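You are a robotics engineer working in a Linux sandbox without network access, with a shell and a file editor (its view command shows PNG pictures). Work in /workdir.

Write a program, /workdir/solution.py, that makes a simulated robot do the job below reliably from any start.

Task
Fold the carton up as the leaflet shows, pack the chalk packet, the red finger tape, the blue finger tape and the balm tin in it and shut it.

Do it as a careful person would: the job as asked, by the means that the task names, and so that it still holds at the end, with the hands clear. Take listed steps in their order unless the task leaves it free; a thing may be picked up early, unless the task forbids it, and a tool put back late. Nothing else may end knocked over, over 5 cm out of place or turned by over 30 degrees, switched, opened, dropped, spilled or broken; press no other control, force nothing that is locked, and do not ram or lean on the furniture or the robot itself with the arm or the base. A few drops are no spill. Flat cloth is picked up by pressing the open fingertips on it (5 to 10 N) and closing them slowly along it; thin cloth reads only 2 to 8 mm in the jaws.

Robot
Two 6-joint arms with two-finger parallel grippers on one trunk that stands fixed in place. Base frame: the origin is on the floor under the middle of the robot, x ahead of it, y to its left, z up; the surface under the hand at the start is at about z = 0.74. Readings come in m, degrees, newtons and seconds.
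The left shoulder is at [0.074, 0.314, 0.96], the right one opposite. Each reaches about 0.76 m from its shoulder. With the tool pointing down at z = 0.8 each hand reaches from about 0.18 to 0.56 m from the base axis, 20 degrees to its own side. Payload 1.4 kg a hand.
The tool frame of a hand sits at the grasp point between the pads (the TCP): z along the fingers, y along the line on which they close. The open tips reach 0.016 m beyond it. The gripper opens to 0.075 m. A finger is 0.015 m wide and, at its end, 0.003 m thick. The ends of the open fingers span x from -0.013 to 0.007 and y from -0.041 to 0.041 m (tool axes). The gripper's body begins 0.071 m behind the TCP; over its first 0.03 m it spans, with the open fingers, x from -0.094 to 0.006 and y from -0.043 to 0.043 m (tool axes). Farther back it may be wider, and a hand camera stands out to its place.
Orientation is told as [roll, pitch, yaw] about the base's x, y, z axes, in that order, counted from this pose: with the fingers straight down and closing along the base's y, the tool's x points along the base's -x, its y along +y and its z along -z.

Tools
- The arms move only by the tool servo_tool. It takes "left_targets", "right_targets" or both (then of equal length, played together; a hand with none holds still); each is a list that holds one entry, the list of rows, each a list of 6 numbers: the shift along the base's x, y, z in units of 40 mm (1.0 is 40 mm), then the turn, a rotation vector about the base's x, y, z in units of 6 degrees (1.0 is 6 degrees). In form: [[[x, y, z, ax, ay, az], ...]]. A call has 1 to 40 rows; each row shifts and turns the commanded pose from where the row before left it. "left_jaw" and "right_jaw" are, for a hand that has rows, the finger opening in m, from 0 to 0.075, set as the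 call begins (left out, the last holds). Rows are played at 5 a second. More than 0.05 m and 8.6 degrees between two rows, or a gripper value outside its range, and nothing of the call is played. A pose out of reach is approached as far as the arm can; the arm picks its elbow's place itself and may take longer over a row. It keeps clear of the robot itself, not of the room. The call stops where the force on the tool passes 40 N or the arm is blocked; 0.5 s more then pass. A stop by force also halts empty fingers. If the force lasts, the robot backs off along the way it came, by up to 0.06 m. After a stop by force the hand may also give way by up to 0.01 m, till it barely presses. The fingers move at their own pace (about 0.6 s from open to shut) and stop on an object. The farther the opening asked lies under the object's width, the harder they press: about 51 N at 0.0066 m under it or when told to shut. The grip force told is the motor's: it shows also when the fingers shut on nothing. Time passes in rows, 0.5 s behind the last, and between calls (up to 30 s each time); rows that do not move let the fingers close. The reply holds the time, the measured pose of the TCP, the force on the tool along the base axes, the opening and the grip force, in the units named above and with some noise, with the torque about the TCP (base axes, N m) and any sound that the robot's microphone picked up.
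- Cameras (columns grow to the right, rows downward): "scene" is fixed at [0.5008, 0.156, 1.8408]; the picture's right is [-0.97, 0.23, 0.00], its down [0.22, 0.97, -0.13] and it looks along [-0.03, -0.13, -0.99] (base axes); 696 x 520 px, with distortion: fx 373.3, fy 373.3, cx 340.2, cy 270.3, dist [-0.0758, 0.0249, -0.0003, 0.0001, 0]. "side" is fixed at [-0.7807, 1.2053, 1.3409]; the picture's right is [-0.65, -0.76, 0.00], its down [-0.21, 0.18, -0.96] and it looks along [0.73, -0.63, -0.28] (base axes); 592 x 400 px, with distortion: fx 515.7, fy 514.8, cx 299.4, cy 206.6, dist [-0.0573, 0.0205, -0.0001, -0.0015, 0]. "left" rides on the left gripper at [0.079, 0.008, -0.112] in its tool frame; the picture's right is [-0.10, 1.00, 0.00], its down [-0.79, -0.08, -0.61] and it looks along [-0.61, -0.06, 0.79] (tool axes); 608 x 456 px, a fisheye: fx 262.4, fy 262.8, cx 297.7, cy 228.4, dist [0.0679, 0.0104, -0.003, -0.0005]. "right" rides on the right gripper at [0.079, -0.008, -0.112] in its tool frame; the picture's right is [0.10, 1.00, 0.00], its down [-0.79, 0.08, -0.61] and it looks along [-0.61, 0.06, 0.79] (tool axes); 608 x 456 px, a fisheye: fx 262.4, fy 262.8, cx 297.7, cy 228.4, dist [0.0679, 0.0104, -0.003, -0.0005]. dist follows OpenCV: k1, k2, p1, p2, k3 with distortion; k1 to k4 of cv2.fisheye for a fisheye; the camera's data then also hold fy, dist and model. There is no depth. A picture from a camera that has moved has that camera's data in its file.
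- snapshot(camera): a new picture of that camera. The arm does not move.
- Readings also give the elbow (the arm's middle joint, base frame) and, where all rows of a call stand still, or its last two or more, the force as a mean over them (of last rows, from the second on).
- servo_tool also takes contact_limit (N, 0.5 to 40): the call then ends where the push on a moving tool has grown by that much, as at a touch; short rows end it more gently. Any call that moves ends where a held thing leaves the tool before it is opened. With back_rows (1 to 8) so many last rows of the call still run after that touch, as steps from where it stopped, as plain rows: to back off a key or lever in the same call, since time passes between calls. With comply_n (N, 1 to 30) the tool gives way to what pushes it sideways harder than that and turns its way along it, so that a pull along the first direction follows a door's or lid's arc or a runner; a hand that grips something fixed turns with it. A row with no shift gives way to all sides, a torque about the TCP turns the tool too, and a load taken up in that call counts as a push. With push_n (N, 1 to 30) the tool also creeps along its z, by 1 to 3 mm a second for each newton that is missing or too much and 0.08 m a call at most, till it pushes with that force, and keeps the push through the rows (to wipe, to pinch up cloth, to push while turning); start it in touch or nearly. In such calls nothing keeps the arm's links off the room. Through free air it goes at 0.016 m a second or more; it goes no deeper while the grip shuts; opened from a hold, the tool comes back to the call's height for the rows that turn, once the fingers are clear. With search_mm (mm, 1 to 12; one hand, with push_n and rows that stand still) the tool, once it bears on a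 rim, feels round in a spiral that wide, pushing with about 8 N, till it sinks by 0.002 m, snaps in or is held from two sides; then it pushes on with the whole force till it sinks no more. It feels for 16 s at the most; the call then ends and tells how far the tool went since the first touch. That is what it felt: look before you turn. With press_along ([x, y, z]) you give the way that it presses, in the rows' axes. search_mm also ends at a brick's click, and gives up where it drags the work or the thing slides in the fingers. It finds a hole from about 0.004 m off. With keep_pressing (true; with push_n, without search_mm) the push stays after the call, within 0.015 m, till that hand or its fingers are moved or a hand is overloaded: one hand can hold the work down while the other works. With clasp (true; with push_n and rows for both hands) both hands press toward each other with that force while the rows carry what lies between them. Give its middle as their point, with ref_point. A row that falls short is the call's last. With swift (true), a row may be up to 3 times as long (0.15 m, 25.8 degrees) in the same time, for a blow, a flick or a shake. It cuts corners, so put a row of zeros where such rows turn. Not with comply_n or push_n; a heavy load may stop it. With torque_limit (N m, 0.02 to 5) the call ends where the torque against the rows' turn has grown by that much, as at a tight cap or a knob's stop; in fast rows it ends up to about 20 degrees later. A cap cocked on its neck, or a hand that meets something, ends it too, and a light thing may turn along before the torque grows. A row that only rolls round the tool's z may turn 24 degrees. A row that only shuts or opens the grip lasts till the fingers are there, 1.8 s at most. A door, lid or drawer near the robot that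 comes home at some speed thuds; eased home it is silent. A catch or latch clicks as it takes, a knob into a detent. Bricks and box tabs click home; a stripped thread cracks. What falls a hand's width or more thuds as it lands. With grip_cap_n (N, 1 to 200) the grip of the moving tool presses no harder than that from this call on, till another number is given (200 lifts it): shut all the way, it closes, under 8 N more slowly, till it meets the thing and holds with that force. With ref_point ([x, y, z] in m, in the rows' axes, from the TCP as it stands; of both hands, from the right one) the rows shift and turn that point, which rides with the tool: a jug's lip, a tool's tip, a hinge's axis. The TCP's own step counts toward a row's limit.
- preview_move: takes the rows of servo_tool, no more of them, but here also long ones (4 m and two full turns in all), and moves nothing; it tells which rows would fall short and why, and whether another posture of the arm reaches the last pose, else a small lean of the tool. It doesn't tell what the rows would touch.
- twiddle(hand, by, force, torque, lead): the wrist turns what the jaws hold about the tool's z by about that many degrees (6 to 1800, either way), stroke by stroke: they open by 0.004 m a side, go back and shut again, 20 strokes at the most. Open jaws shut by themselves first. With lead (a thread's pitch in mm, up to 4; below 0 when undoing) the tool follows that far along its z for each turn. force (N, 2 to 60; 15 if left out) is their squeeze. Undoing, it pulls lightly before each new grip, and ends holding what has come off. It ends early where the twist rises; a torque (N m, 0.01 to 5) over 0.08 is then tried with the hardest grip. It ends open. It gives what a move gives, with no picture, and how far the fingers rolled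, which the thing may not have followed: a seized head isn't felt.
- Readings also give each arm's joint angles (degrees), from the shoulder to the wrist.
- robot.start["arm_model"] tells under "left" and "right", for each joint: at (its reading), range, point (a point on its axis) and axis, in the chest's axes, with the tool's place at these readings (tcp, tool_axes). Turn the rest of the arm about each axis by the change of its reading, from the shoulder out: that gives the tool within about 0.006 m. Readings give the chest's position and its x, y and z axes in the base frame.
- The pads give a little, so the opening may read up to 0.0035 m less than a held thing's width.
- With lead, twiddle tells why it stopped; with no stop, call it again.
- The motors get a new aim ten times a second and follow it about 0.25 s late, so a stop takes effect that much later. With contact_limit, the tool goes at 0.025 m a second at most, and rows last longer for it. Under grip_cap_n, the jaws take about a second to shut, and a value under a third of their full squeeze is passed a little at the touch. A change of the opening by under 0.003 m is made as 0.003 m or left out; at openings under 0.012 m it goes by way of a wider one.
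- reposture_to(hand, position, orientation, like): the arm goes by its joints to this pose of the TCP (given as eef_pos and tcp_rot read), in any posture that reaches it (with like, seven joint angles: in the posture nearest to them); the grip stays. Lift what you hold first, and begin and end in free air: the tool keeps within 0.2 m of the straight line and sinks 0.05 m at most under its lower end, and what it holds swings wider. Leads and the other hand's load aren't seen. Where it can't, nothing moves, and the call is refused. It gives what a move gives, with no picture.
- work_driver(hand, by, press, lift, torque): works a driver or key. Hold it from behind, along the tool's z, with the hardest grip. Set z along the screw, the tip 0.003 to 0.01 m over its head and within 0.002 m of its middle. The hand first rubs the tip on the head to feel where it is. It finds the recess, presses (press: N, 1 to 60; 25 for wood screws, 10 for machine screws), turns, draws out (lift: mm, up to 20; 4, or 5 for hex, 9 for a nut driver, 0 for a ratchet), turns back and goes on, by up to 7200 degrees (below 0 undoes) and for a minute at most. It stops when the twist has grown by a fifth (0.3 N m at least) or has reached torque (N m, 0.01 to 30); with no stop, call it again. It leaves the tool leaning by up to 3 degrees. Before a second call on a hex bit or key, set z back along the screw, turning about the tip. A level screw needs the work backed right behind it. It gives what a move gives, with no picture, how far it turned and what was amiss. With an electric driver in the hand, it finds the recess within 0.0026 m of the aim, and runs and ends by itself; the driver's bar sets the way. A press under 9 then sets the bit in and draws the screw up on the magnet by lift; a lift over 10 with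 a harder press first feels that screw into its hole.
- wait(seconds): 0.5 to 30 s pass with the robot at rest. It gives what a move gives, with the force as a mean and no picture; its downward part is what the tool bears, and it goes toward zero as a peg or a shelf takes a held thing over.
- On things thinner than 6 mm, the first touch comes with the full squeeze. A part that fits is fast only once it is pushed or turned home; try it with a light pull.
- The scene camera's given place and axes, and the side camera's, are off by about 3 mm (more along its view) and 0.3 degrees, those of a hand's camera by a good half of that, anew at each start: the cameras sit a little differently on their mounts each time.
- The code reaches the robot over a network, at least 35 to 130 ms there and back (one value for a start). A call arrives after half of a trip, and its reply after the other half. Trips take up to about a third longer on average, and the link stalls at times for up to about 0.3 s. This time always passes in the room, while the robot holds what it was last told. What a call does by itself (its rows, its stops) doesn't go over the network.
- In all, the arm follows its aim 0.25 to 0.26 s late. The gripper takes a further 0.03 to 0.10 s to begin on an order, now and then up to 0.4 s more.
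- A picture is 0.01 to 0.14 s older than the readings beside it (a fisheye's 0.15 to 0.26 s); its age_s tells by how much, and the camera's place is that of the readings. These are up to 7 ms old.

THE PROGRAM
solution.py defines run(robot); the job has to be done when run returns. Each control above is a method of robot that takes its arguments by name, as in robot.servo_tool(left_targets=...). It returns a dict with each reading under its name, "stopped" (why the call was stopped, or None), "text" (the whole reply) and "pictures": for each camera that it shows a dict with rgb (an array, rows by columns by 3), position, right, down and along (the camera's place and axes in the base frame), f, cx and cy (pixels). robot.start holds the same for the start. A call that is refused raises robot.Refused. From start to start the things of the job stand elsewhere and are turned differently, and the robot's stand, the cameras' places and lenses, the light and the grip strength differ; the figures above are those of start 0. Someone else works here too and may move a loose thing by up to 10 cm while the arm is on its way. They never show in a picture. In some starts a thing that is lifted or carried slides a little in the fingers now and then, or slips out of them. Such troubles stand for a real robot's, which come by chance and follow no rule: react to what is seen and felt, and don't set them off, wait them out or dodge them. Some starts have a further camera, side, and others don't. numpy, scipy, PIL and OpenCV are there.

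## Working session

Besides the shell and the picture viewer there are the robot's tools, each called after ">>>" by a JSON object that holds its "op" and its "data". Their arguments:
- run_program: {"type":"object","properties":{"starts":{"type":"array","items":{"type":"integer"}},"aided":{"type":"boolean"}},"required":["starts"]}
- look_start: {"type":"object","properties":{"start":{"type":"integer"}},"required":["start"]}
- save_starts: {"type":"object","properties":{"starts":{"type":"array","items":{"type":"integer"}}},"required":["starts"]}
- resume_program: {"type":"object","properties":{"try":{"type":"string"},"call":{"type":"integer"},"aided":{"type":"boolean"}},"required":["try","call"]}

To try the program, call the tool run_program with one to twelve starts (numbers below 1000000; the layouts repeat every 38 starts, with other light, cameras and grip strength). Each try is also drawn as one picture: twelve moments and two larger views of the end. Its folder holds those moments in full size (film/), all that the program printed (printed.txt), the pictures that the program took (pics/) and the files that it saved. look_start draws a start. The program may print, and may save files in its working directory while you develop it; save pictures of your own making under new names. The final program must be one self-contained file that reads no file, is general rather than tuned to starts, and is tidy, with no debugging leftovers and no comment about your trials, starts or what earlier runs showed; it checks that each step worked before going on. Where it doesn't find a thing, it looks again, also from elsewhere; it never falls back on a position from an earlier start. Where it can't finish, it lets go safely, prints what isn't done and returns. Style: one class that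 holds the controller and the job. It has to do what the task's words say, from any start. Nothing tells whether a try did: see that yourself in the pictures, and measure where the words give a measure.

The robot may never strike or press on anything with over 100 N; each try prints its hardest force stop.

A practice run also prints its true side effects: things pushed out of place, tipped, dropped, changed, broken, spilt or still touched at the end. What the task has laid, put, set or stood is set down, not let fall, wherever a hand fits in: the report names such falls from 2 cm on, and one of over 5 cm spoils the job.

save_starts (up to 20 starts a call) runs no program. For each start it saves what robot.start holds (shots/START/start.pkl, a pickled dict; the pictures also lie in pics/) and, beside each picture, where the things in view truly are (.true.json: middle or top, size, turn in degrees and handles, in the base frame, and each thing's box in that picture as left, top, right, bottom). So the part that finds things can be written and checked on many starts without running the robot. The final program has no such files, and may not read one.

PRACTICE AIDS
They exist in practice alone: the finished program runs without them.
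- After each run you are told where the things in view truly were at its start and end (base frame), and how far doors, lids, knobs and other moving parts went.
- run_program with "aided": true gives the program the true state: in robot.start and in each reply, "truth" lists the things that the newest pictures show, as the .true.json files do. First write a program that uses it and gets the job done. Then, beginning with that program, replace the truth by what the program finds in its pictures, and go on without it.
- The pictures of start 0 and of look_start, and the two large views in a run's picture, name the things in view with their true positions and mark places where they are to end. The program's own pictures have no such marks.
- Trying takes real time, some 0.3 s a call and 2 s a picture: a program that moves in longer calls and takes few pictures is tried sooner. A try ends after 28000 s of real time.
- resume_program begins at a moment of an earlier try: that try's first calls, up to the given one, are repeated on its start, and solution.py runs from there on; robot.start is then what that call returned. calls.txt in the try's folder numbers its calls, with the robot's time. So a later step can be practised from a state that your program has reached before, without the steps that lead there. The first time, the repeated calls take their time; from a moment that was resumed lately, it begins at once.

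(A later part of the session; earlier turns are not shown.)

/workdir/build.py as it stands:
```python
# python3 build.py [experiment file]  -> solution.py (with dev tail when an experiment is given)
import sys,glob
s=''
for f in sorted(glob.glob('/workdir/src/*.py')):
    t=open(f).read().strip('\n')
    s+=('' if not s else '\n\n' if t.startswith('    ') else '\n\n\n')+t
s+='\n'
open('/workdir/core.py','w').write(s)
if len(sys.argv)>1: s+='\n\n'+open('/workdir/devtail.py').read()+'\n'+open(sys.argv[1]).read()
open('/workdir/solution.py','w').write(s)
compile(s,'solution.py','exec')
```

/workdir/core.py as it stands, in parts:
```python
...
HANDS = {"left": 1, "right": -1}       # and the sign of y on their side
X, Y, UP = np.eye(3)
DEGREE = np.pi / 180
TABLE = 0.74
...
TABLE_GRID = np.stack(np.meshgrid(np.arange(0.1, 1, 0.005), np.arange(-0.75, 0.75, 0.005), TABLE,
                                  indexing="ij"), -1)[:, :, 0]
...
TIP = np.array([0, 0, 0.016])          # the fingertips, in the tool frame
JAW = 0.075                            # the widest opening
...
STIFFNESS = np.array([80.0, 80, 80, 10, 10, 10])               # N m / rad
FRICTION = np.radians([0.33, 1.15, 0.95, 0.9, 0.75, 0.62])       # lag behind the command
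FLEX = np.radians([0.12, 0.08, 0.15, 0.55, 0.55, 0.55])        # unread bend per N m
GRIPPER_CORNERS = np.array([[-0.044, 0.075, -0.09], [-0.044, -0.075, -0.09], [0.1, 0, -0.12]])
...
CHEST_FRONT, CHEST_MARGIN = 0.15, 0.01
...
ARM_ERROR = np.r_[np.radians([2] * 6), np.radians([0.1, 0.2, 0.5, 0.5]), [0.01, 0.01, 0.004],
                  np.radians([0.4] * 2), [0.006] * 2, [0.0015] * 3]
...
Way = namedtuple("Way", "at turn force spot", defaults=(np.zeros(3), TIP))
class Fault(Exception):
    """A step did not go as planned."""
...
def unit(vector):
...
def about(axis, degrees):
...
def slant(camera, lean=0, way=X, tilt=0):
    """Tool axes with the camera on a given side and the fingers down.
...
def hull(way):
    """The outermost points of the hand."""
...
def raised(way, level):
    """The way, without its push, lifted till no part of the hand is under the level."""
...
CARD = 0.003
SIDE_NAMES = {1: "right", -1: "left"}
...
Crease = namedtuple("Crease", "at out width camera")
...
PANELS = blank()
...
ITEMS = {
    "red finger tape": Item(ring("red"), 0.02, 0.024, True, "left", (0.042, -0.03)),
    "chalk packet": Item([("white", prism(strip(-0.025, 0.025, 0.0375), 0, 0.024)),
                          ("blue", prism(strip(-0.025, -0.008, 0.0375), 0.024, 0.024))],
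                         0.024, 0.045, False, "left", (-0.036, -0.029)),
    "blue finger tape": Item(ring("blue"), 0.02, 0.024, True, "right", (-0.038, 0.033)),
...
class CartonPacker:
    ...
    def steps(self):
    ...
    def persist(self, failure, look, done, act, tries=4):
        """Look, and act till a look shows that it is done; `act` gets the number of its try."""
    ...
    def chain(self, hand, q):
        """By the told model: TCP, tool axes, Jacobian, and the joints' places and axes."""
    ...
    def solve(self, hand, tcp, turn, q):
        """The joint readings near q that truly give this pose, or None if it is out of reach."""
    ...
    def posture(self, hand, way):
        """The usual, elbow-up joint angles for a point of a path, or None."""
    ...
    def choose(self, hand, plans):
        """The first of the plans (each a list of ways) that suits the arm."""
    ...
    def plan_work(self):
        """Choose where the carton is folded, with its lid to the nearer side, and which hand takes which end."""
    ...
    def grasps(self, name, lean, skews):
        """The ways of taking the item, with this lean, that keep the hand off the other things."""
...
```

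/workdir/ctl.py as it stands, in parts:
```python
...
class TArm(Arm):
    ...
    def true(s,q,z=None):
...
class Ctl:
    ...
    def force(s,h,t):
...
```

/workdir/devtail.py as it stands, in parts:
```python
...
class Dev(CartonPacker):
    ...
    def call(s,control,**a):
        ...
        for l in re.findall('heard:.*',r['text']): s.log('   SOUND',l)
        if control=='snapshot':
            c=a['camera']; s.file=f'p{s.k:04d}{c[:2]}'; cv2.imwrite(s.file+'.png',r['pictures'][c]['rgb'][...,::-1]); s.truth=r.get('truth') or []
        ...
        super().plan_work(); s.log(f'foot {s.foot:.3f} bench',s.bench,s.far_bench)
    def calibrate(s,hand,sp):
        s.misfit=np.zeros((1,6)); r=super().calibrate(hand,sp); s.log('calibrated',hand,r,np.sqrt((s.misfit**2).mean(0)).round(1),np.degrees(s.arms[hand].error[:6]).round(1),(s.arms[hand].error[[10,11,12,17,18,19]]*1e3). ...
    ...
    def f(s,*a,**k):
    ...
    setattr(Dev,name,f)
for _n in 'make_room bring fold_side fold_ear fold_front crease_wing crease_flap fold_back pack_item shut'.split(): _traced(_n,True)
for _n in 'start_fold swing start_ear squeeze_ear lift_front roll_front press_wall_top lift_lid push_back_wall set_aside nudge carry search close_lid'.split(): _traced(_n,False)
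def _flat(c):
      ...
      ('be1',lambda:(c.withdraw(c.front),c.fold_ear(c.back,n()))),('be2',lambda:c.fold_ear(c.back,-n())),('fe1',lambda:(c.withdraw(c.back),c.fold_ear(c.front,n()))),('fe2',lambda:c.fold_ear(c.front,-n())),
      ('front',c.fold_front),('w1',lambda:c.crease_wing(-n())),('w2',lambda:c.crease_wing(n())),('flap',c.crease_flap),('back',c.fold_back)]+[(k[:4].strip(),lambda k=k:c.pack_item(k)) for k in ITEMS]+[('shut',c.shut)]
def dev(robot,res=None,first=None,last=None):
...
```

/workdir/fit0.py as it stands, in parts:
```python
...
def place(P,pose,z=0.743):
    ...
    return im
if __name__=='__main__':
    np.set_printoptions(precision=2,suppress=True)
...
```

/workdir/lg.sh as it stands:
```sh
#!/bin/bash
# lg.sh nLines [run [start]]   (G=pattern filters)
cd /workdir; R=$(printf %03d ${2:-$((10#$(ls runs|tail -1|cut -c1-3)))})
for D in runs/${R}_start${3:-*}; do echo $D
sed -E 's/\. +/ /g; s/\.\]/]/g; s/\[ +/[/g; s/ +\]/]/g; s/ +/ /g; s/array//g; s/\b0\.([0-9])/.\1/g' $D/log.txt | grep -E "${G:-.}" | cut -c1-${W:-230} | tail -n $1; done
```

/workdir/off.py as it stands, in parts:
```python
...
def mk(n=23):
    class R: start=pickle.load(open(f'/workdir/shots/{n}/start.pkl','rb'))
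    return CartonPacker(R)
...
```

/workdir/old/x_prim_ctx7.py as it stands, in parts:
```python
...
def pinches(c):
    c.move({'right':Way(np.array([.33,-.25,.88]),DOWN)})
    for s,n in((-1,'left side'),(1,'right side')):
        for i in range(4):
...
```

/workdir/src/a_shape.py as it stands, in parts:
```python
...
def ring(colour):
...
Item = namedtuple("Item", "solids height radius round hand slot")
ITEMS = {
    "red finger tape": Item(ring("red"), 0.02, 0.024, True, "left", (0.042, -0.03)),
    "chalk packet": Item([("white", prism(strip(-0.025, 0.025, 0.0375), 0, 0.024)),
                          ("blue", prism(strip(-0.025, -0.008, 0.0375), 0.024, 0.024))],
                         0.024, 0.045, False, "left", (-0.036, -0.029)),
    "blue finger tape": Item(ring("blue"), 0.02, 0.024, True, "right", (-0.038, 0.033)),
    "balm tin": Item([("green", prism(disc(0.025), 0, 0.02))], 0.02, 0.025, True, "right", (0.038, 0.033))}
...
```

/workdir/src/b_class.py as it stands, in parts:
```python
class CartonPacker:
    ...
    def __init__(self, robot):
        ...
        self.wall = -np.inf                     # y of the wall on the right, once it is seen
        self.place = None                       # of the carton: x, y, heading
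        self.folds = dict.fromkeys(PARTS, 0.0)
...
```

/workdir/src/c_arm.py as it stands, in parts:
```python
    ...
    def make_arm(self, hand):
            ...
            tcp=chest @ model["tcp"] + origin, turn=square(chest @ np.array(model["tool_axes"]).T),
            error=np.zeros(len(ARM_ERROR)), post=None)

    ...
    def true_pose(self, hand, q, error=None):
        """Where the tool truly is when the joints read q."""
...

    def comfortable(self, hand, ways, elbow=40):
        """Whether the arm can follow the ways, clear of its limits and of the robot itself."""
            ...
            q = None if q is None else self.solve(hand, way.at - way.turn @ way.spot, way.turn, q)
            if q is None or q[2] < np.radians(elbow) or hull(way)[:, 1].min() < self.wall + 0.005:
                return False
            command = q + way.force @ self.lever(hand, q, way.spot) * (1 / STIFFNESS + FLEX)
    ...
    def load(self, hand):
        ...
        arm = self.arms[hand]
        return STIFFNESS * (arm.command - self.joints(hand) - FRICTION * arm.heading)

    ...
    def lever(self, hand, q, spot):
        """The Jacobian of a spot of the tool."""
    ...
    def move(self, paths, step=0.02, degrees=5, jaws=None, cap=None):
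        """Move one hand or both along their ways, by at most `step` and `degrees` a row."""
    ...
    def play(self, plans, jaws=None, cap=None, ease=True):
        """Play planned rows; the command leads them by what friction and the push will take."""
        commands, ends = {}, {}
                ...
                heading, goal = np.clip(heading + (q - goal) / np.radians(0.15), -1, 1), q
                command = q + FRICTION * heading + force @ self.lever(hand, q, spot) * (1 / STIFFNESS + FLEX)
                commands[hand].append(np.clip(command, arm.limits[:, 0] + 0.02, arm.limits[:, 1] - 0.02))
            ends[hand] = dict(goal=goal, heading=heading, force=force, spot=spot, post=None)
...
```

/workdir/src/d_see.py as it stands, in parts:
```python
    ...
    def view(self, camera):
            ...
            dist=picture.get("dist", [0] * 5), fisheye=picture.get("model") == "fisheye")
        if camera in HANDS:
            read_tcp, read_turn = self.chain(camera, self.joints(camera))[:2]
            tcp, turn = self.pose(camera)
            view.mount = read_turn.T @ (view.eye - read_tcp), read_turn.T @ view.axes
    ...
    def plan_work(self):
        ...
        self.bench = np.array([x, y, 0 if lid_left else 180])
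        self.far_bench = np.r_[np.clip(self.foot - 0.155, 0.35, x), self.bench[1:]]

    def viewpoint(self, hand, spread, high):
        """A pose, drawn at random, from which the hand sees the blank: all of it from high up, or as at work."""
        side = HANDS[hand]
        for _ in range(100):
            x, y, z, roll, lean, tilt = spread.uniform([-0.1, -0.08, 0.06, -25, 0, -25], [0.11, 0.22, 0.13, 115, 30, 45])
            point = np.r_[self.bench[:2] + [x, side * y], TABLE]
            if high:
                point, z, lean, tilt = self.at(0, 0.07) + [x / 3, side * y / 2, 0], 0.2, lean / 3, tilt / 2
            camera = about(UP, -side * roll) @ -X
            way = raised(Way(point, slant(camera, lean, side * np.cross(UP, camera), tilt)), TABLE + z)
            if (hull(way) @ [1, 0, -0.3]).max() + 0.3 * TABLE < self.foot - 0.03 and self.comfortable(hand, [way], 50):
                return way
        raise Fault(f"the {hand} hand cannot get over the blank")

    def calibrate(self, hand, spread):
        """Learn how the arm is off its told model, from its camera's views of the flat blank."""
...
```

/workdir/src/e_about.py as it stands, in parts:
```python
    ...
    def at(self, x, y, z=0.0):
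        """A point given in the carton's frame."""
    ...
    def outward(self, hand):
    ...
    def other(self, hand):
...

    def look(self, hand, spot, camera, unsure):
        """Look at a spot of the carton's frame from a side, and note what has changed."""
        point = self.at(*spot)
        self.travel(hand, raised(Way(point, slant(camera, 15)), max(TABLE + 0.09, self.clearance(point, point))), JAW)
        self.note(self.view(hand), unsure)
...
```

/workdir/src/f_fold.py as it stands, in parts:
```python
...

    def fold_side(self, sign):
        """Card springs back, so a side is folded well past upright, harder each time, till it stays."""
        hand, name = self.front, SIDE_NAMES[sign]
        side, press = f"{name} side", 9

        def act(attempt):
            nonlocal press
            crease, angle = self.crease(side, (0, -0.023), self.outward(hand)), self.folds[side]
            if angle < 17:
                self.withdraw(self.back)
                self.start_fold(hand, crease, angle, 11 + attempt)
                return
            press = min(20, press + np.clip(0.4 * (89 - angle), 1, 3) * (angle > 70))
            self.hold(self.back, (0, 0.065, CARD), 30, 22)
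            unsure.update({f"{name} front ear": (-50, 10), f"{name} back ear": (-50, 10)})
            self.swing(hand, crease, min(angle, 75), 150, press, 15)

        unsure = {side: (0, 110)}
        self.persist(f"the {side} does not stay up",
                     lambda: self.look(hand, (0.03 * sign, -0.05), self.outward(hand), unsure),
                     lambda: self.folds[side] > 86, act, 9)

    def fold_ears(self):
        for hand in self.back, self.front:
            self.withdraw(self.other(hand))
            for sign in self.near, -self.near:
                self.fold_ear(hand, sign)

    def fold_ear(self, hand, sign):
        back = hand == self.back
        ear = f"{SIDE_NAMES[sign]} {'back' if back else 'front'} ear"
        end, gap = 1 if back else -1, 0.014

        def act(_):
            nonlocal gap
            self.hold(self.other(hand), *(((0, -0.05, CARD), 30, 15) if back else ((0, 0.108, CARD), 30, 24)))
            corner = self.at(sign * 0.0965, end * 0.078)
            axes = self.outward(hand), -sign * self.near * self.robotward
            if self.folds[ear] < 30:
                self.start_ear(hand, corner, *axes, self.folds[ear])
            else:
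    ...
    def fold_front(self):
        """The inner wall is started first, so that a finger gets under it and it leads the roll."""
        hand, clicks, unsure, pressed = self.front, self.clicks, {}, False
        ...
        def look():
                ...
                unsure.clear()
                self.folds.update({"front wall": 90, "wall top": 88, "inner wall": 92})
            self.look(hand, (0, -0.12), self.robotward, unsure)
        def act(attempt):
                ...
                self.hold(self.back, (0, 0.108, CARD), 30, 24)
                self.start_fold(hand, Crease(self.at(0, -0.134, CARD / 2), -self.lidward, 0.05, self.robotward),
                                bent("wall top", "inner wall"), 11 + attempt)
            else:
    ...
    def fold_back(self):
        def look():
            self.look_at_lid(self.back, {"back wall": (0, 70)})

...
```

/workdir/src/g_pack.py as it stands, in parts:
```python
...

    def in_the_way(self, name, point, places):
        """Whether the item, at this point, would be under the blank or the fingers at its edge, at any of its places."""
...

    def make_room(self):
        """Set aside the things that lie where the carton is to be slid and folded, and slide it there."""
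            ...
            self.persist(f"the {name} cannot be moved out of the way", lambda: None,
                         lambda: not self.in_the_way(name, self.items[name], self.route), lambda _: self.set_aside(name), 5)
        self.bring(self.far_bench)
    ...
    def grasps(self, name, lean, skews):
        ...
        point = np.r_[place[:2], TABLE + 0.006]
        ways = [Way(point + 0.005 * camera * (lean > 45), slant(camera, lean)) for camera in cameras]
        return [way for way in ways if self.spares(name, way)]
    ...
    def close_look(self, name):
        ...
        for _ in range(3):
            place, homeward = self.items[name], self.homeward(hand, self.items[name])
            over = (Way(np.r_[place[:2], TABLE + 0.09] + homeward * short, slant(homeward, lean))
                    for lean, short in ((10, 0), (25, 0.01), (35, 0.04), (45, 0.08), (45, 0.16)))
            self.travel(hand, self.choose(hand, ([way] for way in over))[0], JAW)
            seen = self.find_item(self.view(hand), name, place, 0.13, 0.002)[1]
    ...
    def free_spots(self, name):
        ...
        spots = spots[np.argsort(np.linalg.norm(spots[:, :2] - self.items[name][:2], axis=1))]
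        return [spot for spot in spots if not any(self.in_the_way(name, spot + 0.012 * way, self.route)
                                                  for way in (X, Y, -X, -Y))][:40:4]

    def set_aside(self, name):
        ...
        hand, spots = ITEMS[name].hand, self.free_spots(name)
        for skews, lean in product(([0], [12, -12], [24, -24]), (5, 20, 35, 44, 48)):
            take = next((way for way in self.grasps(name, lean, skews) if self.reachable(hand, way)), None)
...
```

```bash
cd /workdir && cat > e.py <<'E'
from sub import *
sub('c_arm.py',"error=np.zeros(len(ARM_ERROR)), post=None)","error=np.zeros(len(ARM_ERROR)), droop=np.zeros(6), post=None)")
sub('c_arm.py',"return STIFFNESS * (arm.command - self.joints(hand) - FRICTION * arm.heading)","return STIFFNESS * (arm.command - self.joints(hand) - FRICTION * arm.heading - arm.droop)")
sub('c_arm.py',"""                command = q + FRICTION * heading + force @ self.lever(hand, q, spot) * (1 / STIFFNESS + FLEX)
""","""                command = (q + FRICTION * heading + arm.droop
                           + force @ self.lever(hand, q, spot) * (1 / STIFFNESS + FLEX))
""")
sub('c_arm.py',"the command leads them by what friction and the push will take","the command leads them by what friction, droop and the push will take")
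sub('d_see.py',"""        if camera in HANDS:
            read_tcp""","""        if camera in HANDS:
            self.arms[camera].droop += 0.12 * np.clip(self.load(camera) / STIFFNESS, -DEGREE, DEGREE)
            read_tcp""")
between('d_see.py',"    def viewpoint(","    def calibrate(",'''    def viewpoint(self, hand, spread, high):
        """A pose, drawn at random, from which the hand sees the blank: all of it from high up, or as at work."""
        side, homeward = HANDS[hand], self.homeward(hand, self.at(0, 0.07))
        for _ in range(100):
            x, y, z, roll, lean, tilt = spread.uniform([-0.1, -0.08, 0.06, -25, 0, -25], [0.11, 0.22, 0.13, 115, 30, 45])
            point, camera = np.r_[self.bench[:2] + [x, side * y], TABLE], about(UP, -side * roll) @ -X
            if high:
                camera = about(UP, roll - 45) @ homeward
                point, z, lean, tilt = self.at(0, 0.07) + camera * (0.1 + x) + homeward * y / 2, 0.2, lean / 2, tilt / 2
            way = raised(Way(point, slant(camera, lean, side * np.cross(UP, camera), tilt)), TABLE + z)
            if (hull(way) @ [1, 0, -0.3]).max() + 0.3 * TABLE < self.foot - 0.03 and self.comfortable(hand, [way], 50):
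                return way
        raise Fault(f"the {hand} hand cannot get over the blank")

''')
sub('g_pack.py',"""            place, homeward = self.items[name], self.homeward(hand, self.items[name])
            over = (Way(np.r_[place[:2], TABLE + 0.09] + homeward * short, slant(homeward, lean))
                    for lean, short in ((10, 0), (25, 0.01), (35, 0.04), (45, 0.08), (45, 0.16)))
""","""            place = self.items[name]
            cameras = [about(UP, angle) @ self.homeward(hand, place) for angle in (0, 50, -50, 90, -90)]
            over = (Way(np.r_[place[:2], TABLE + 0.09] + camera * short, slant(camera, lean)) for camera in cameras
                    for lean, short in ((10, 0), (0, -0.03), (25, 0.01), (35, 0.04), (45, 0.08), (45, 0.16)))
""")
sub('e_about.py','''    def look(self, hand, spot, camera, unsure):''','''    def look(self, hand, spot, camera, unsure, lean=15):''')
sub('e_about.py','''raised(Way(point, slant(camera, 15)), max''','''raised(Way(point, slant(camera, lean)), max''')
between('f_fold.py',"    def fold_side(","    def fold_ear(",'''    def fold_side(self, sign):
        """Card springs back, so a side is folded well past upright, harder each time, till it stays."""
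        hand, name = self.front, SIDE_NAMES[sign]
        side, press, unsure = f"{name} side", 12, {}

        def act(attempt):
            nonlocal press
            crease, angle = self.crease(side, (0, -0.023), self.outward(hand)), self.folds[side]
            if angle < 17:
                unsure[side] = 0, 40
                self.withdraw(self.back)
                self.start_fold(hand, crease, angle, 11 + attempt)
                return
            press = min(20, press + np.clip(0.4 * (92 - angle), 1, 3) * (angle > 70))
            unsure.update({side: (10, 110), f"{name} front ear": (-50, 10), f"{name} back ear": (-50, 10)})
            self.hold(self.back, (0, 0.065, CARD), 30, 22)
            self.swing(hand, crease, min(angle, 75), 150, press, 15)

        self.persist(f"the {side} does not stay up", lambda: self.look_at_side(sign, unsure),
                     lambda: self.folds[side] > 89, act, 9)

    def look_at_side(self, sign, unsure):
        self.look(self.front, (0.04 * sign, -0.11), self.outward(self.front), unsure, 28)

    def fold_ears(self):
        for hand in self.back, self.front:
            self.withdraw(self.other(hand))
            for sign in self.near, -self.near:
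                self.fold_ear(hand, sign)
        for sign in -self.near, self.near:
            self.right_side(sign)

    def right_side(self, sign):
        """A side that has sagged would hold its ears up in the way of the inner wall."""
        side, tries = f"{SIDE_NAMES[sign]} side", 0

        def act(_):
            nonlocal tries
            tries += 1
            self.hold(self.back, (0, 0.108, CARD), 30, 24)
            self.swing(self.front, self.crease(side, (0, -0.01), self.outward(self.front)), 72, 93 + 4 * tries)

        self.persist(f"the {side} sags", lambda: self.look_at_side(sign, {side: (66, 100)}),
                     lambda: self.folds[side] > 88.5 - 2.5 * tries, act, 5)

''')
sub('f_fold.py',"""                self.start_fold(hand, Crease(self.at(0, -0.134, CARD / 2), -self.lidward, 0.05, self.robotward),
                                bent("wall top", "inner wall"), 11 + attempt)""","""                crease = Crease(self.at(0.028 * self.near, -0.134, CARD / 2), -self.lidward, 0.05, self.robotward)
                self.start_fold(hand, crease, bent("wall top", "inner wall"), 11 + attempt)""")
sub('/workdir/devtail.py',"('front',c.fold_front)","('rs1',lambda:c.right_side(-n())),('rs2',lambda:c.right_side(n())),('front',c.fold_front)")
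sub('/workdir/devtail.py',"fold_side fold_ear fold_front","fold_side fold_ear right_side fold_front")
E
python3 e.py && cat > mock.py <<'E'
# kinematic mock: no physics, truth for vision; reports Faults and hull conflicts
import sys,json,pickle,traceback
from off import *
class Ref(Exception): pass
class Mock(CartonPacker):
    def __init__(s,n):
        class R: start=pickle.load(open(f'/workdir/shots/{n}/start.pkl','rb')); Refused=Ref
        s.w={h:JAW for h in HANDS}; s.n=n; s.out=[]; s.rowsn=0; s.stage=''; s.carrying=None; s.seenw=set(); s.ready=False
        super().__init__(R); s.ready=True
        d=json.load(open(f'/workdir/shots/{n}/pics/000_scene.true.json')); T=d if isinstance(d,list) else d['things']
        for c in 'side','left','right':
            try: d=json.load(open(f'/workdir/shots/{n}/pics/000_{c}.true.json')); T+=d if isinstance(d,list) else d['things']
            except FileNotFoundError: pass
        s.true={}
        for t in T:
            if 'centre' not in t: continue
            k=t['name']; k=('red ' if t['centre'][1]>0 else 'blue ')+k if k=='finger tape' else k
            s.true.setdefault(k,np.r_[t['centre'][:2],t['yaw']])
    def joints(s,h): return s.arms[h].goal if s.ready else super().joints(h)
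    def load(s,h): return np.zeros(6)
    def width(s,h): return s.w[h]
    def call(s,control,**a):
        if control=='snapshot': return s.robot.start
        return dict(text='',stopped=None)
    def view(s,c): return super().view(c) if c=='scene' else None
    def note(s,v,u): pass
    def warn(s,*a):
        k=(s.stage,a[0])
        if k not in s.seenw: s.seenw.add(k); s.out.append(f'{s.stage}:'+' '.join(str(x) for x in a))
    def send(s,commands,extras):
        for h,cs in commands.items():
            s.arms[h].command=cs[-1]; s.rowsn+=len(cs)/len(commands)+3/len(commands)
            if h+'_jaw' in extras: s.w[h]=max(extras[h+'_jaw'],.048 if s.carrying else 0)
    def play(s,plans,*a,**k):
        for h,plan in plans.items():
            for r in plan:
                tcp,turn=s.true_pose(h,r[:6]); H=hull(Way(tcp,turn,spot=np.zeros(3))); H[[0,5]]=tcp+(np.array([[0,1,0],[0,-1,0]])*(s.w[h]/2+.003)+TIP)@turn.T
                if H[:,1].min()<s.wall: s.warn('wall',round(H[:,1].min()-s.wall,3))
                if hasattr(s,'foot') and abs(H[:,1]).min()<.25 and (H@[1,0,-.3]).max()+.3*TABLE>s.foot and H[(H@[1,0,-.3]).argmax(),2]<TABLE+.25: s.warn('leaflet',round((H@[1,0,-.3]).max()+.3*TABLE-s.foot,3))
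                if H[:,2].min()<TABLE-.002: s.warn('table',round(H[:,2].min()-TABLE,3))
                if (tcp+GRIPPER_CORNERS@turn.T)[:,0].min()<CHEST_FRONT-.005: s.warn('chest',h[0],tcp.round(2))
                if r[2]<np.radians(22): s.warn('stretch',h[0],tcp.round(2))
                for name,p in s.items.items():
                    if name!=s.carrying and name not in s.packed and any(np.linalg.norm(q[:2]-p[:2])<ITEMS[name].radius+.004 and q[2]<TABLE+.028 for q in H): s.warn('hit '+name[:4],h[0])
        super().play(plans,*a,**k)
    packed=()
    def survey(s):
        super().survey(); s.place=s.true['carton'].copy(); s.items={k:s.true[k].copy() for k in ITEMS if k in s.true}
        for k in ITEMS: s.items.setdefault(k,np.array([.33,.45,0]))
    def find_item(s,v,name,c,span,cell):
        if v is not None: return super().find_item(v,name,c,span,cell)
        return (1,s.items[name]) if np.linalg.norm(s.items[name][:2]-c[:2])<span else (0,None)
    def calibrate(s,hand,spread):
        for k in range(12): s.move({hand:s.viewpoint(hand,spread,k<5)},step=.025,degrees=7)
        return True
    def recover(s):
        x=sys.exc_info()[1]
        if x: s.warn('FAULT',x,[f.name for f in traceback.extract_tb(x.__traceback__)][2:5]); s.carrying=None
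        super().recover()
    def carry(s,name,take,put):
        s.carrying=name; s.out.append(f"({name[:3]} {np.degrees(np.arccos(-take.turn[2,2])):.0f})"); super().carry(name,take,put); s.carrying=None
        if np.linalg.norm(put.at[:2]-s.place[:2])<.07: s.packed=(*s.packed,name)
    def nudge(s,name):
        s.carrying=name; s.out.append('(nudge)'); super().nudge(name); s.carrying=None; h=s.homeward(ITEMS[name].hand,s.items[name]); a=about(UP,s.items[name][2])@X; a*=np.sign(a@h); s.items[name][2]+=25*np.sign(np.cross(a,h)[2])
    def which(s,c):
        return min(('right side','left side','inner wall','right wing','left wing','flap'),key=lambda p:abs((c.at-s.at(0,0))@(about(UP,s.place[2])@PANELS[p].outward)-PANELS[p].crease)+(('wing' in p)!=((c.at-s.at(0,0))@s.lidward>.15) and p!='flap'))
    def start_fold(s,h,c,*a): super().start_fold(h,c,*a); s.folds[s.which(c)]=22
    def swing(s,h,c,*a,**k): super().swing(h,c,*a,**k); p=s.which(c); s.folds[p]=56 if p=='flap' else 92
    def fold_ear(s,hand,sign): s.ear=f"{SIDE_NAMES[sign]} {'back' if hand==s.back else 'front'} ear"; super().fold_ear(hand,sign)
    def right_side(s,sign): s.folds[f'{SIDE_NAMES[sign]} side']=82; super().right_side(sign)
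    def start_ear(s,*a): super().start_ear(*a); s.folds[s.ear]=45
    def squeeze_ear(s,*a): super().squeeze_ear(*a); s.folds[s.ear]=88
    def lift_front(s): super().lift_front(); s.folds['front wall']=45
    def press_wall_top(s): super().press_wall_top(); s.clicks+=2
    def lift_lid(s): super().lift_lid(); s.folds['back wall']=18
    def work(s):
        for name,step in s.steps():
            s.stage=step.__name__
            try: step()
            except Fault as f: s.out.append(f'GAVE UP {f}'); break
def one(n):
    c=Mock(n)
    try: c.work()
    except Exception as x: c.out.append(repr(x)+str([(f.name,f.lineno) for f in traceback.extract_tb(x.__traceback__)][-3:]))
    return f'{n}: {c.rowsn/5:.0f}s '+' '.join(c.out)
if __name__=='__main__':
    from multiprocessing import Pool
    with Pool() as p:
        for r in p.imap(one,[int(a) for a in sys.argv[1:]] or range(38)): print(r[:420],flush=True)
E
python3 build.py && nproc && export OMP_NUM_THREADS=1 OPENBLAS_NUM_THREADS=1 && time python3 mock.py 0 4 12 19
```

```text
2multiprocessing.pool.RemoteTraceback: 
"""
Traceback (most recent call last):
  File "/workdir/mock.py", line 82, in one
    c=Mock(n)
  File "/workdir/mock.py", line 18, in __init__
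    s.true.setdefault(k,np.r_[t['centre'][:2],t['yaw']])
                                              ~^^^^^^^
KeyError: 'yaw'
"""

The above exception was the direct cause of the following exception:

Traceback (most recent call last):
  File "/workdir/mock.py", line 89, in <module>
    for r in p.imap(one,[int(a) for a in sys.argv[1:]] or range(38)): print(r[:420],flush=True)
             ~~~~~~^^^^^^^^^^^^^^^^^^^^^^^^^^^^^^^^^^^^^^^^^^^^^^^^^
KeyError: 'yaw'

real	0m0.730s
user	0m0.412s
sys	0m0.167s
```

```bash
cd /workdir && sed -i "s/if 'centre' not in t: continue/if 'centre' not in t or 'yaw' not in t: continue/" mock.py && export OMP_NUM_THREADS=1 OPENBLAS_NUM_THREADS=1 && time python3 mock.py 0 4 12 19
```

```text
0: 1138s (blu 5) (bal 5) make_room:leaflet 0.001 (red 26) (cha 17) (blu 8) (bal 26)
4: 173s get_bearings:FAULT the left hand cannot get over the blank ['calibrate', 'viewpoint'] (nudge) make_room:FAULT the left hand cannot reach the work ['set_aside', 'nudge', 'nudge'] (nudge) (nudge) (nudge) (nudge) GAVE UP the chalk packet cannot be moved out of the way
12: 1192s (red 5) (red 8) (cha 35) (cha 8) (blu 8) (bal 35) (bal 17)
19: 141s (red 5) (blu 5) make_room:FAULT the left hand cannot reach [0.554 0.185 0.83 ] ['look', 'travel', 'move'] GAVE UP the carton does not slide into place
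Trying again: the left hand cannot reach [0.554 0.185 0.83 ]
Trying again: the left hand cannot reach [0.554 0.185 0.83 ]
Trying again: the left hand cannot reach [0.554 0.185 0.83 ]
Trying again: the left hand cannot reach [0.554 0.185 0.83 ]
Trying again: the left hand cannot reach [0.554 0.185 0.83 ]
Trying again: the left hand cannot reach [0.554 0.185 0.83 ]
Trying again: the left hand cannot reach [0.554 0.185 0.83 ]
Trying again: the left hand cannot reach [0.554 0.185 0.83 ]
real	0m16.210s
user	0m25.938s
sys	0m0.266s
```

```bash
cd /workdir && cat > e.py <<'E'
from sub import *
between('e_about.py',"    def look(self","    def bring(",'''    def look(self, hand, spot, camera, unsure, lean=15):
        """Look at a spot of the carton's frame from a side, or from nearer home, and note what has changed."""
        point = self.at(*spot)
        homeward, level = self.homeward(hand, point), max(TABLE + 0.09, self.clearance(point, point))
        ways = (raised(Way(point + homeward * short, slant(unit(camera + homeward * short * 15), lean)), level)
                for short in (0, 0.02, 0.05, 0.09, 0.14))
        self.travel(hand, self.choose(hand, ([way] for way in ways))[0], JAW)
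        self.note(self.view(hand), unsure)

''')
E
python3 e.py; python3 build.py; export OMP_NUM_THREADS=1 OPENBLAS_NUM_THREADS=1; time python3 mock.py | grep -v "^Trying" | sed 's/make_room://g; s/the //g; s/FAULT //g' | cut -c1-260
```

```text
0: 1138s (blu 5) (bal 5) leaflet 0.001 (red 26) (cha 17) (blu 8) (bal 26)
1: 1110s (bal 5) (red 17) (cha 8) (blu 8) (bal 17)
2: 1109s (red 8) (cha 8) (blu 8) (bal 17)
3: 1148s (red 5) (bal 5) (red 8) (cha 17) (blu 17) (bal 17)
4: 173s get_bearings:left hand cannot get over blank ['calibrate', 'viewpoint'] (nudge) left hand cannot reach work ['set_aside', 'nudge', 'nudge'] (nudge) (nudge) (nudge) (nudge) GAVE UP chalk packet cannot be moved out of way
5: 1151s (bal 20) (red 8) (cha 8) pack:blue finger tape is out of reach ['set_aside'] GAVE UP blue finger tape does not get into carton
6: 1085s fold_sides:leaflet 0.003 (red 8) (cha 8) pack:leaflet 0.006 (blu 26) (bal 17)
7: 1098s (red 17) (cha 8) (blu 8) (bal 17)
8: 1130s (bal 5) (red 8) (cha 26) (blu 26) (bal 17)
9: 1168s (blu 5) leaflet 0.005 (cha 5) fold_sides:leaflet 0.002 crease_lid:leaflet 0.007 (red 8) (cha 8) (blu 8) pack:leaflet 0.036 (bal 17)
10: 1106s fold_sides:leaflet 0.003 (red 8) (cha 8) (blu 8) (bal 17)
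11: 234s fold_sides:left hand cannot reach work ['start_fold', 'start_fold', 'choose'] GAVE UP left side does not stay up
12: 1192s (red 5) (red 8) (cha 35) (cha 8) (blu 8) (bal 35) (bal 17)
13: 1165s (blu 5) (cha 35) leaflet 0.001 (red 17) (cha 8) (blu 8) (bal 17)
14: 1157s (blu 5) (bal 20) (red 8) (cha 8) (blu 17) (bal 26)
15: 1197s (red 5) (cha 44) leaflet 0.004 (red 8) (cha 17) (blu 35) (blu 8) (bal 17)
16: 1138s (bal 5) (red 8) (cha 44) pack:leaflet 0.002 (cha 17) (blu 26) (bal 17)
17: 1112s (red 5) (red 8) (cha 8) (blu 26) pack:leaflet 0.033 (bal 17)
18: 1154s (bal 5) (red 8) (cha 8) (blu 35) pack:leaflet 0.001 (blu 8) (bal 26)
19: 282s (red 5) (blu 5) fold_sides:left hand cannot reach work ['start_fold', 'start_fold', 'choose'] GAVE UP left side does not stay up
20: 396s get_bearings:chest l [0.23 0.48 1.02] (bal 5) fold_sides:right hand cannot reach work ['swing', 'swing', 'choose'] GAVE UP right side does not stay up
21: 1147s (red 5) (bal 20) (red 8) (cha 8) (blu 8) (bal 17)
22: 1128s (red 17) (cha 8) (blu 17) (bal 35) (bal 17)
23: 1100s (bal 5) (red 8) (cha 8) (blu 26) (bal 17)
24: 1146s (cha 5) (bal 5) (red 8) (cha 8) (blu 8) (bal 17)
25: 1105s fold_sides:leaflet 0.006 fold_ears:leaflet 0.002 crease_lid:leaflet 0.002 (red 8) (cha 8) (blu 17) (bal 17)
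26: 1186s (blu 5) (bal 35) (red 8) (cha 35) (cha 17) (blu 8) (bal 17)
27: 1104s (cha 5) (red 8) (cha 8) pack:leaflet 0.001 (blu 26) (bal 17)
28: 1156s (red 5) (blu 5) (red 8) (cha 26) (blu 8) (bal 17)
29: 1196s (red 5) (blu 5) (red 8) (cha 8) (blu 8) (bal 35) (bal 17)
30: 1142s (blu 5) (cha 20) (red 8) (cha 17) (blu 8) (bal 26)
31: 1202s (red 5) (bal 5) (red 8) (cha 8) (blu 44) (blu 17) (bal 17)
32: 1158s (red 8) (cha 48) (cha 17) (blu 8) (bal 44) pack:leaflet 0.002 (bal 17)
33: 1143s (red 8) (cha 35) (cha 8) (blu 8) (bal 17)
34: 253s (red 5) fold_sides:left hand cannot reach work ['start_fold', 'start_fold', 'choose'] GAVE UP left side does not stay up
35: 1121s leaflet 0.021 (bal 35) (red 8) (cha 8) (blu 8) (bal 26)
36: 129s blue finger tape is out of reach ['set_aside'] GAVE UP blue finger tape cannot be moved out of way
37: 242s fold_sides:left hand cannot reach work ['start_fold', 'start_fold', 'choose'] GAVE UP left side does not stay up
real	2m27.168s
user	4m47.518s
sys	0m0.948s
```

```bash
cd /workdir && cat > t1.py <<'E'
from mock import *
def why(c,hand,ways,elbow=40):
    arm,q=c.arms[hand],c.posture(hand,ways[0])
    for i,way in enumerate(ways):
        q=None if q is None else c.solve(hand,way.at-way.turn@way.spot,way.turn,q)
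        if q is None: return f'{i}noIK'
        if q[2]<np.radians(elbow): return f'{i}el{np.degrees(q[2]):.0f}'
        if hull(way)[:,1].min()<c.wall+.005: return f'{i}wall{hull(way)[:,1].min()-c.wall:.3f}'
        command=q+way.force@c.lever(hand,q,way.spot)*(1/STIFFNESS+FLEX); to,axes=c.chain(hand,command)[:2]; to=to-CHEST_MARGIN*X*(to[0]<.35)
        m=np.minimum(command-arm.limits[:,0],arm.limits[:,1]-command)
        if m.min()<np.radians(4): return f'{i}J{m.argmin()}'
        if (to+GRIPPER_CORNERS@axes.T)[:,0].min()<CHEST_FRONT: return f'{i}chest{(to+GRIPPER_CORNERS@axes.T)[:,0].min():.3f}'
    return 'ok'
if __name__=='__main__':
    for n in 4,5,20,36:
        c=Mock(n); c.survey(); c.plan_work(); print(n,c.place,'edge',round(c.edge,2),'wall',round(c.wall,2),'foot',round(c.foot,2),c.bench,{k[:3]:v for k,v in c.items.items()})
    print(c.arms['left'].points[0],np.degrees(c.arms['left'].limits).T)
    c=Mock(4); c.survey(); c.plan_work()
    for lean in -10,0,5,20: print(lean,[why(c,'left',[raised(w,TABLE+.055),w],28) for w in c.grasps('chalk packet',lean,[0,12,-12,24,-24])])
    c=Mock(5); c.survey(); c.plan_work()
    for lean in 46,48,50,52: print(lean,[(why(c,'right',[raised(w,TABLE+.055),w],48),why(c,'right',[w],48),round(hull(w)[:,2].min()-TABLE,3)) for w in c.grasps('blue finger tape',lean,[0])[:1]])
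E
python3 t1.py
```

```text
4 [  0.32    0.058 -21.   ] edge 0.44 wall -0.55 foot 0.47 [ 0.523 -0.055  0.   ] {'red': array([   0.37 ,    0.428, -145.   ]), 'cha': array([  0.251,   0.404, 102.   ]), 'blu': array([  0.35 ,  -0.219, 111.   ]), 'bal': array([ 0.452, -0.323, 29.   ])}
5 [  0.452   0.094 153.   ] edge 0.31 wall -0.55 foot 0.72 [  0.4     0.055 180.   ] {'red': array([  0.403,   0.393, 125.   ]), 'cha': array([  0.544,   0.345, 175.   ]), 'blu': array([   0.755,   -0.293, -107.   ]), 'bal': array([ 0.596, -0.269, 83.   ])}
20 [  0.471   0.107 -12.   ] edge 0.31 wall -0.45 foot 0.69 [ 0.4   -0.015  0.   ] {'red': array([ 0.517,  0.515, 69.   ]), 'cha': array([   0.651,    0.482, -173.   ]), 'blu': array([  0.535,  -0.327, -97.   ]), 'bal': array([ 0.503, -0.155, 89.   ])}
36 [ 0.464  0.007 43.   ] edge 0.3 wall -0.55 foot 0.68 [ 0.4   -0.055  0.   ] {'red': array([   0.54,    0.32, -134.  ]), 'cha': array([ 0.576,  0.49 , 35.   ]), 'blu': array([  0.408,  -0.228, -29.   ]), 'bal': array([  0.522,  -0.442, -62.   ])}
[0.06  0.3   0.919] [[-148.  -88.    2.  -88.    2. -118.]
 [ 173.  118.  175.   88.  178.  118.]]
-10 ['ok', 'ok', 'ok', '0chest0.147', 'ok', 'ok', '0chest0.144', 'ok']
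0 ['ok', 'ok', 'ok', 'ok', 'ok', 'ok', 'ok', 'ok']
5 ['ok', 'ok', 'ok', 'ok', 'ok', 'ok', 'ok', 'ok']
20 ['ok', 'ok', 'ok', 'ok', 'ok', 'ok', 'ok', 'ok']
46 [('0noIK', '0noIK', np.float64(0.006))]
48 [('0noIK', '0noIK', np.float64(0.006))]
50 [('0noIK', '0noIK', np.float64(0.006))]
52 [('0noIK', '0noIK', np.float64(0.006))]
```

```bash
cd /workdir && G=survey ./lg.sh 1 78 | cut -c1-150; cat > t2.py <<'E'
from t1 import *
c=Mock(5); c.survey(); c.plan_work(); c.wall=-9
for z in .006,.012,.02:
  for name,f in ('under',lambda l:slant(-X,l)),('side',lambda l:slant(Y,0,X,l)),('diag',lambda l:about(Y,-l)@slant(unit(Y-X))):
    o=[]
    for l in 45,48,52,56,60,65:
        R=f(l); best=None
        for r in np.arange(.66,.78,.003):
            w=Way(np.array([.06+r,-.3,TABLE+z]),R)
            if why(c,'right',[w],24)=='ok': best=r
        o.append(f"{l}:{best or 0:.3f}/{(np.delete(hull(w),[0,5],0)[:,2].min()-TABLE)*1e3:.0f}")
    print(z,name,*o)
E
python3 t2.py
```

```text
runs/078_start0
166 survey [.446 .136 185.876] off [-1.078 -7.203] edge .240 wall -.510 {'red ': ([.62, .32, 0]), 'chal': ([.54, .51, 310]), 'blue': ([.41, -.31, 0]),
runs/078_start12
24 survey [.471 -.081 180.125] off [3.697 -6.516] edge .300 wall -.605 {'red ': ([.45, .27, 0]), 'chal': ([.64, .32, 114]), 'blue': ([.55, -.46, 0]), 
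runs/078_start19
148 survey [.527 .132 147.879] off [5.041 -1.599] edge .350 wall -.505 {'red ': ([.45, .37, 0]), 'chal': ([.74, .4 , 282]), 'blue': ([.51, -.23, 0]), 
runs/078_start4
8 survey [.315 .053 338.636] off [-4.601 -4.792] edge .160 wall -.555 {'chal': ([.25, .4 , 102]), 'blue': ([.35, -.22, 0]), 'balm': ([.45, -.33, 0])}
0.006 under 45:0.684/31 48:0.693/23 52:0.708/11 56:0.720/-1 60:0.732/-13 65:0.741/-27
0.006 side 45:0.711/37 48:0.720/31 52:0.729/22 56:0.738/14 60:0.747/5 65:0.753/-5
0.006 diag 45:0.690/43 48:0.702/35 52:0.714/24 56:0.726/13 60:0.735/2 65:0.744/-12
0.012 under 45:0.684/37 48:0.693/29 52:0.708/17 56:0.720/5 60:0.732/-7 65:0.744/-21
0.012 side 45:0.711/43 48:0.720/37 52:0.732/28 56:0.741/20 60:0.747/11 65:0.753/1
0.012 diag 45:0.690/49 48:0.702/41 52:0.714/30 56:0.726/19 60:0.735/8 65:0.747/-6
0.02 under 45:0.684/45 48:0.693/37 52:0.708/25 56:0.720/13 60:0.732/1 65:0.744/-13
0.02 side 45:0.711/51 48:0.720/45 52:0.732/36 56:0.741/28 60:0.747/19 65:0.756/9
0.02 diag 45:0.690/57 48:0.702/49 52:0.714/38 56:0.726/27 60:0.735/16 65:0.747/2
```

```bash
cd /workdir && cat > e.py <<'E'
from sub import *
sub('d_see.py',"self.far_bench = np.r_[np.clip(self.foot - 0.155, 0.35, x), self.bench[1:]]","self.far_bench = np.r_[np.clip(self.foot - 0.155, 0.35, min(x, 0.4)), self.bench[1:]]")
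between('g_pack.py',"    def in_the_way(","    def make_room(",'''    def in_the_way(self, name, point):
        """Whether the item, at this point, would be under the blank on its route, or under a hand that reaches far."""
        room = ITEMS[name].radius + 0.045
        for place in self.route:
            x, y = (about(UP, -place[2]) @ np.r_[point[:2] - place[:2], 0])[:2]
            if np.hypot(max(0, abs(x) - 0.135), max(0, y - 0.31, -0.17 - y)) < room:
                return True
        return any(np.linalg.norm((place + 0.17 * self.homeward(ITEMS[other].hand, place) - point)[:2]) < room
                   for other, place in self.items.items() if other != name and self.distance(other) > 0.64)

''')
sub('g_pack.py',"self.in_the_way(name, self.items[name], self.route)","self.in_the_way(name, self.items[name])")
sub('g_pack.py',"""        return [spot for spot in spots if not any(self.in_the_way(name, spot + 0.012 * way, self.route)
                                                  for way in (X, Y, -X, -Y))][:40:4]""","""        return [spot for spot in spots
                if not any(self.in_the_way(name, spot + 0.012 * way) for way in (X, Y, -X, -Y))][:40:4]""")
sub('g_pack.py',"(5, 20, 35, 44, 48)","(5, 20, 35, 44, 48, 51)")
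sub('g_pack.py',"ways = [Way(point + 0.005 * camera * (lean > 45), slant(camera, lean)) for camera in cameras]","ways = [Way(point + (0.005 * camera + 0.002 * UP) * (lean > 45), slant(camera, lean)) for camera in cameras]")
sub('a_shape.py','''    "red finger tape": Item(ring("red"), 0.02, 0.024, True, "left", (0.042, -0.03)),
''','')
sub('a_shape.py','''0.024, 0.045, False, "left", (-0.036, -0.029)),
''','''0.024, 0.045, False, "left", (-0.041, -0.029)),
    "red finger tape": Item(ring("red"), 0.02, 0.024, True, "left", (0.043, -0.03)),
''')
sub('c_arm.py',"""            if q is None or q[2] < np.radians(elbow) or hull(way)[:, 1].min() < self.wall + 0.005:
""","""            if q is None or q[2] < np.radians(elbow) or not self.clear_of_room(way):
""")
sub('c_arm.py',"""    def comfortable(self""",'''    def clear_of_room(self, way):
        """Whether the hand keeps off the wall and off the leaflet, which leans back from its foot."""
        points = hull(way)
        shadow = points[:, :2] - 0.4 * (points[:, 2:] - TABLE) * X[:2]
        return (points[:, 1].min() > self.wall + 0.005
                and np.linalg.norm(shadow[:, None] - self.leaflet[:, :2], axis=2).min(initial=1) > 0.004)

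    def comfortable(self''')
sub('b_class.py',"""        self.place = None ""","""        self.leaflet = np.zeros((0, 3))         # the part of the table that it covers
        self.place = None """)
sub('d_see.py',"""            if (hull(way) @ [1, 0, -0.3]).max() + 0.3 * TABLE < self.foot - 0.03 and self.comfortable(hand, [way], 50):""","""            if self.clear_of_room(way._replace(at=way.at + 0.03 * X)) and self.comfortable(hand, [way], 50):""")
sub('/workdir/mock.py',"super().survey(); s.place=","super().survey(); s.edge=.16 if s.n in(4,9,25) else s.edge; s.ground=(TABLE_GRID[...,0]>s.edge)&(TABLE_GRID[...,0]<s.edge+.55)&(TABLE_GRID[...,1]>s.wall); s.place=")
between('/workdir/mock.py',"                if hasattr(s,'foot')","                if H[:,2].min()<TABLE-.002","                if not s.clear_of_room(Way(tcp,turn,spot=np.zeros(3))): s.warn('room',h[0],tcp.round(2))\n")
E
python3 e.py; python3 build.py; export OMP_NUM_THREADS=1 OPENBLAS_NUM_THREADS=1; time python3 mock.py 4 5 6 9 10 11 17 19 20 25 34 35 36 37 | grep -v "^Trying" | sed 's/make_room://g; s/the //g; s/FAULT //g' | cut -c1-260
```

```text
4: 616s get_bearings:room r [ 0.46 -0.08  0.84] (cha 5) (blu 5) fold_sides:room r [ 0.45 -0.09  0.82] fold_ears:room l [ 0.48 -0.01  0.81] fold_ears:right hand cannot reach work ['start_ear', 'start_ear', 'choose'] GAVE UP right front ear does not stay in
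5: 1311s (bal 20) (cha 8) (red 8) (blu 48) (blu 8) pack:right hand cannot reach [ 0.54  -0.37   0.953] ['carry', 'carry', 'set_down'] (blu 8) (blu 8) (blu 8) (blu 8) (blu 8) GAVE UP blue finger tape does not get into carton
6: 1085s (cha 8) (red 8) (blu 26) (bal 17)
9: 1168s (blu 5) (cha 20) fold_sides:room l [0.51 0.08 0.77] (cha 8) (red 8) (blu 8) (bal 17) pack:room r [ 0.6  -0.28  0.82]
10: 1106s (cha 8) (red 8) (blu 8) (bal 17)
11: 1270s fold_ears:left hand cannot reach work ['swing', 'swing', 'choose'] (cha 35) (cha 17) (red 8) (blu 44) (blu 8) (bal 26)
17: 1109s (red 5) (cha 8) (red 8) (blu 26) (bal 17)
19: 1040s (red 5) (blu 5) (nudge) pack:hit chal l (nudge) pack:left hand cannot reach work ['set_aside', 'nudge', 'nudge'] (nudge) (nudge) (nudge) (nudge) (nudge) GAVE UP chalk packet does not get into carton
20: 396s get_bearings:chest l [0.23 0.48 1.02] (bal 5) fold_sides:right hand cannot reach work ['swing', 'swing', 'choose'] GAVE UP right side does not stay up
25: 1102s fold_ears:room l [0.5  0.19 0.83] (cha 8) (red 8) (blu 17) (bal 17)
34: 1224s (red 5) fold_ears:left hand cannot reach work ['swing', 'swing', 'choose'] (cha 17) (red 8) (blu 8) (bal 26)
35: 1121s (bal 35) (cha 8) (red 8) (blu 8) (bal 26)
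36: 1157s (blu 5) (red 5) (cha 17) (red 17) (blu 8) (bal 8)
37: 1223s (red 20) (cha 44) (cha 8) (red 8) pack:left hand cannot reach [0.563 0.306 0.869] ['carry', 'carry', 'set_down'] (red 8) (red 8) (red 8) (red 8) (red 8) (red 8) GAVE UP red finger tape does not get into carton
real	1m21.797s
user	2m35.336s
sys	0m0.501s
```

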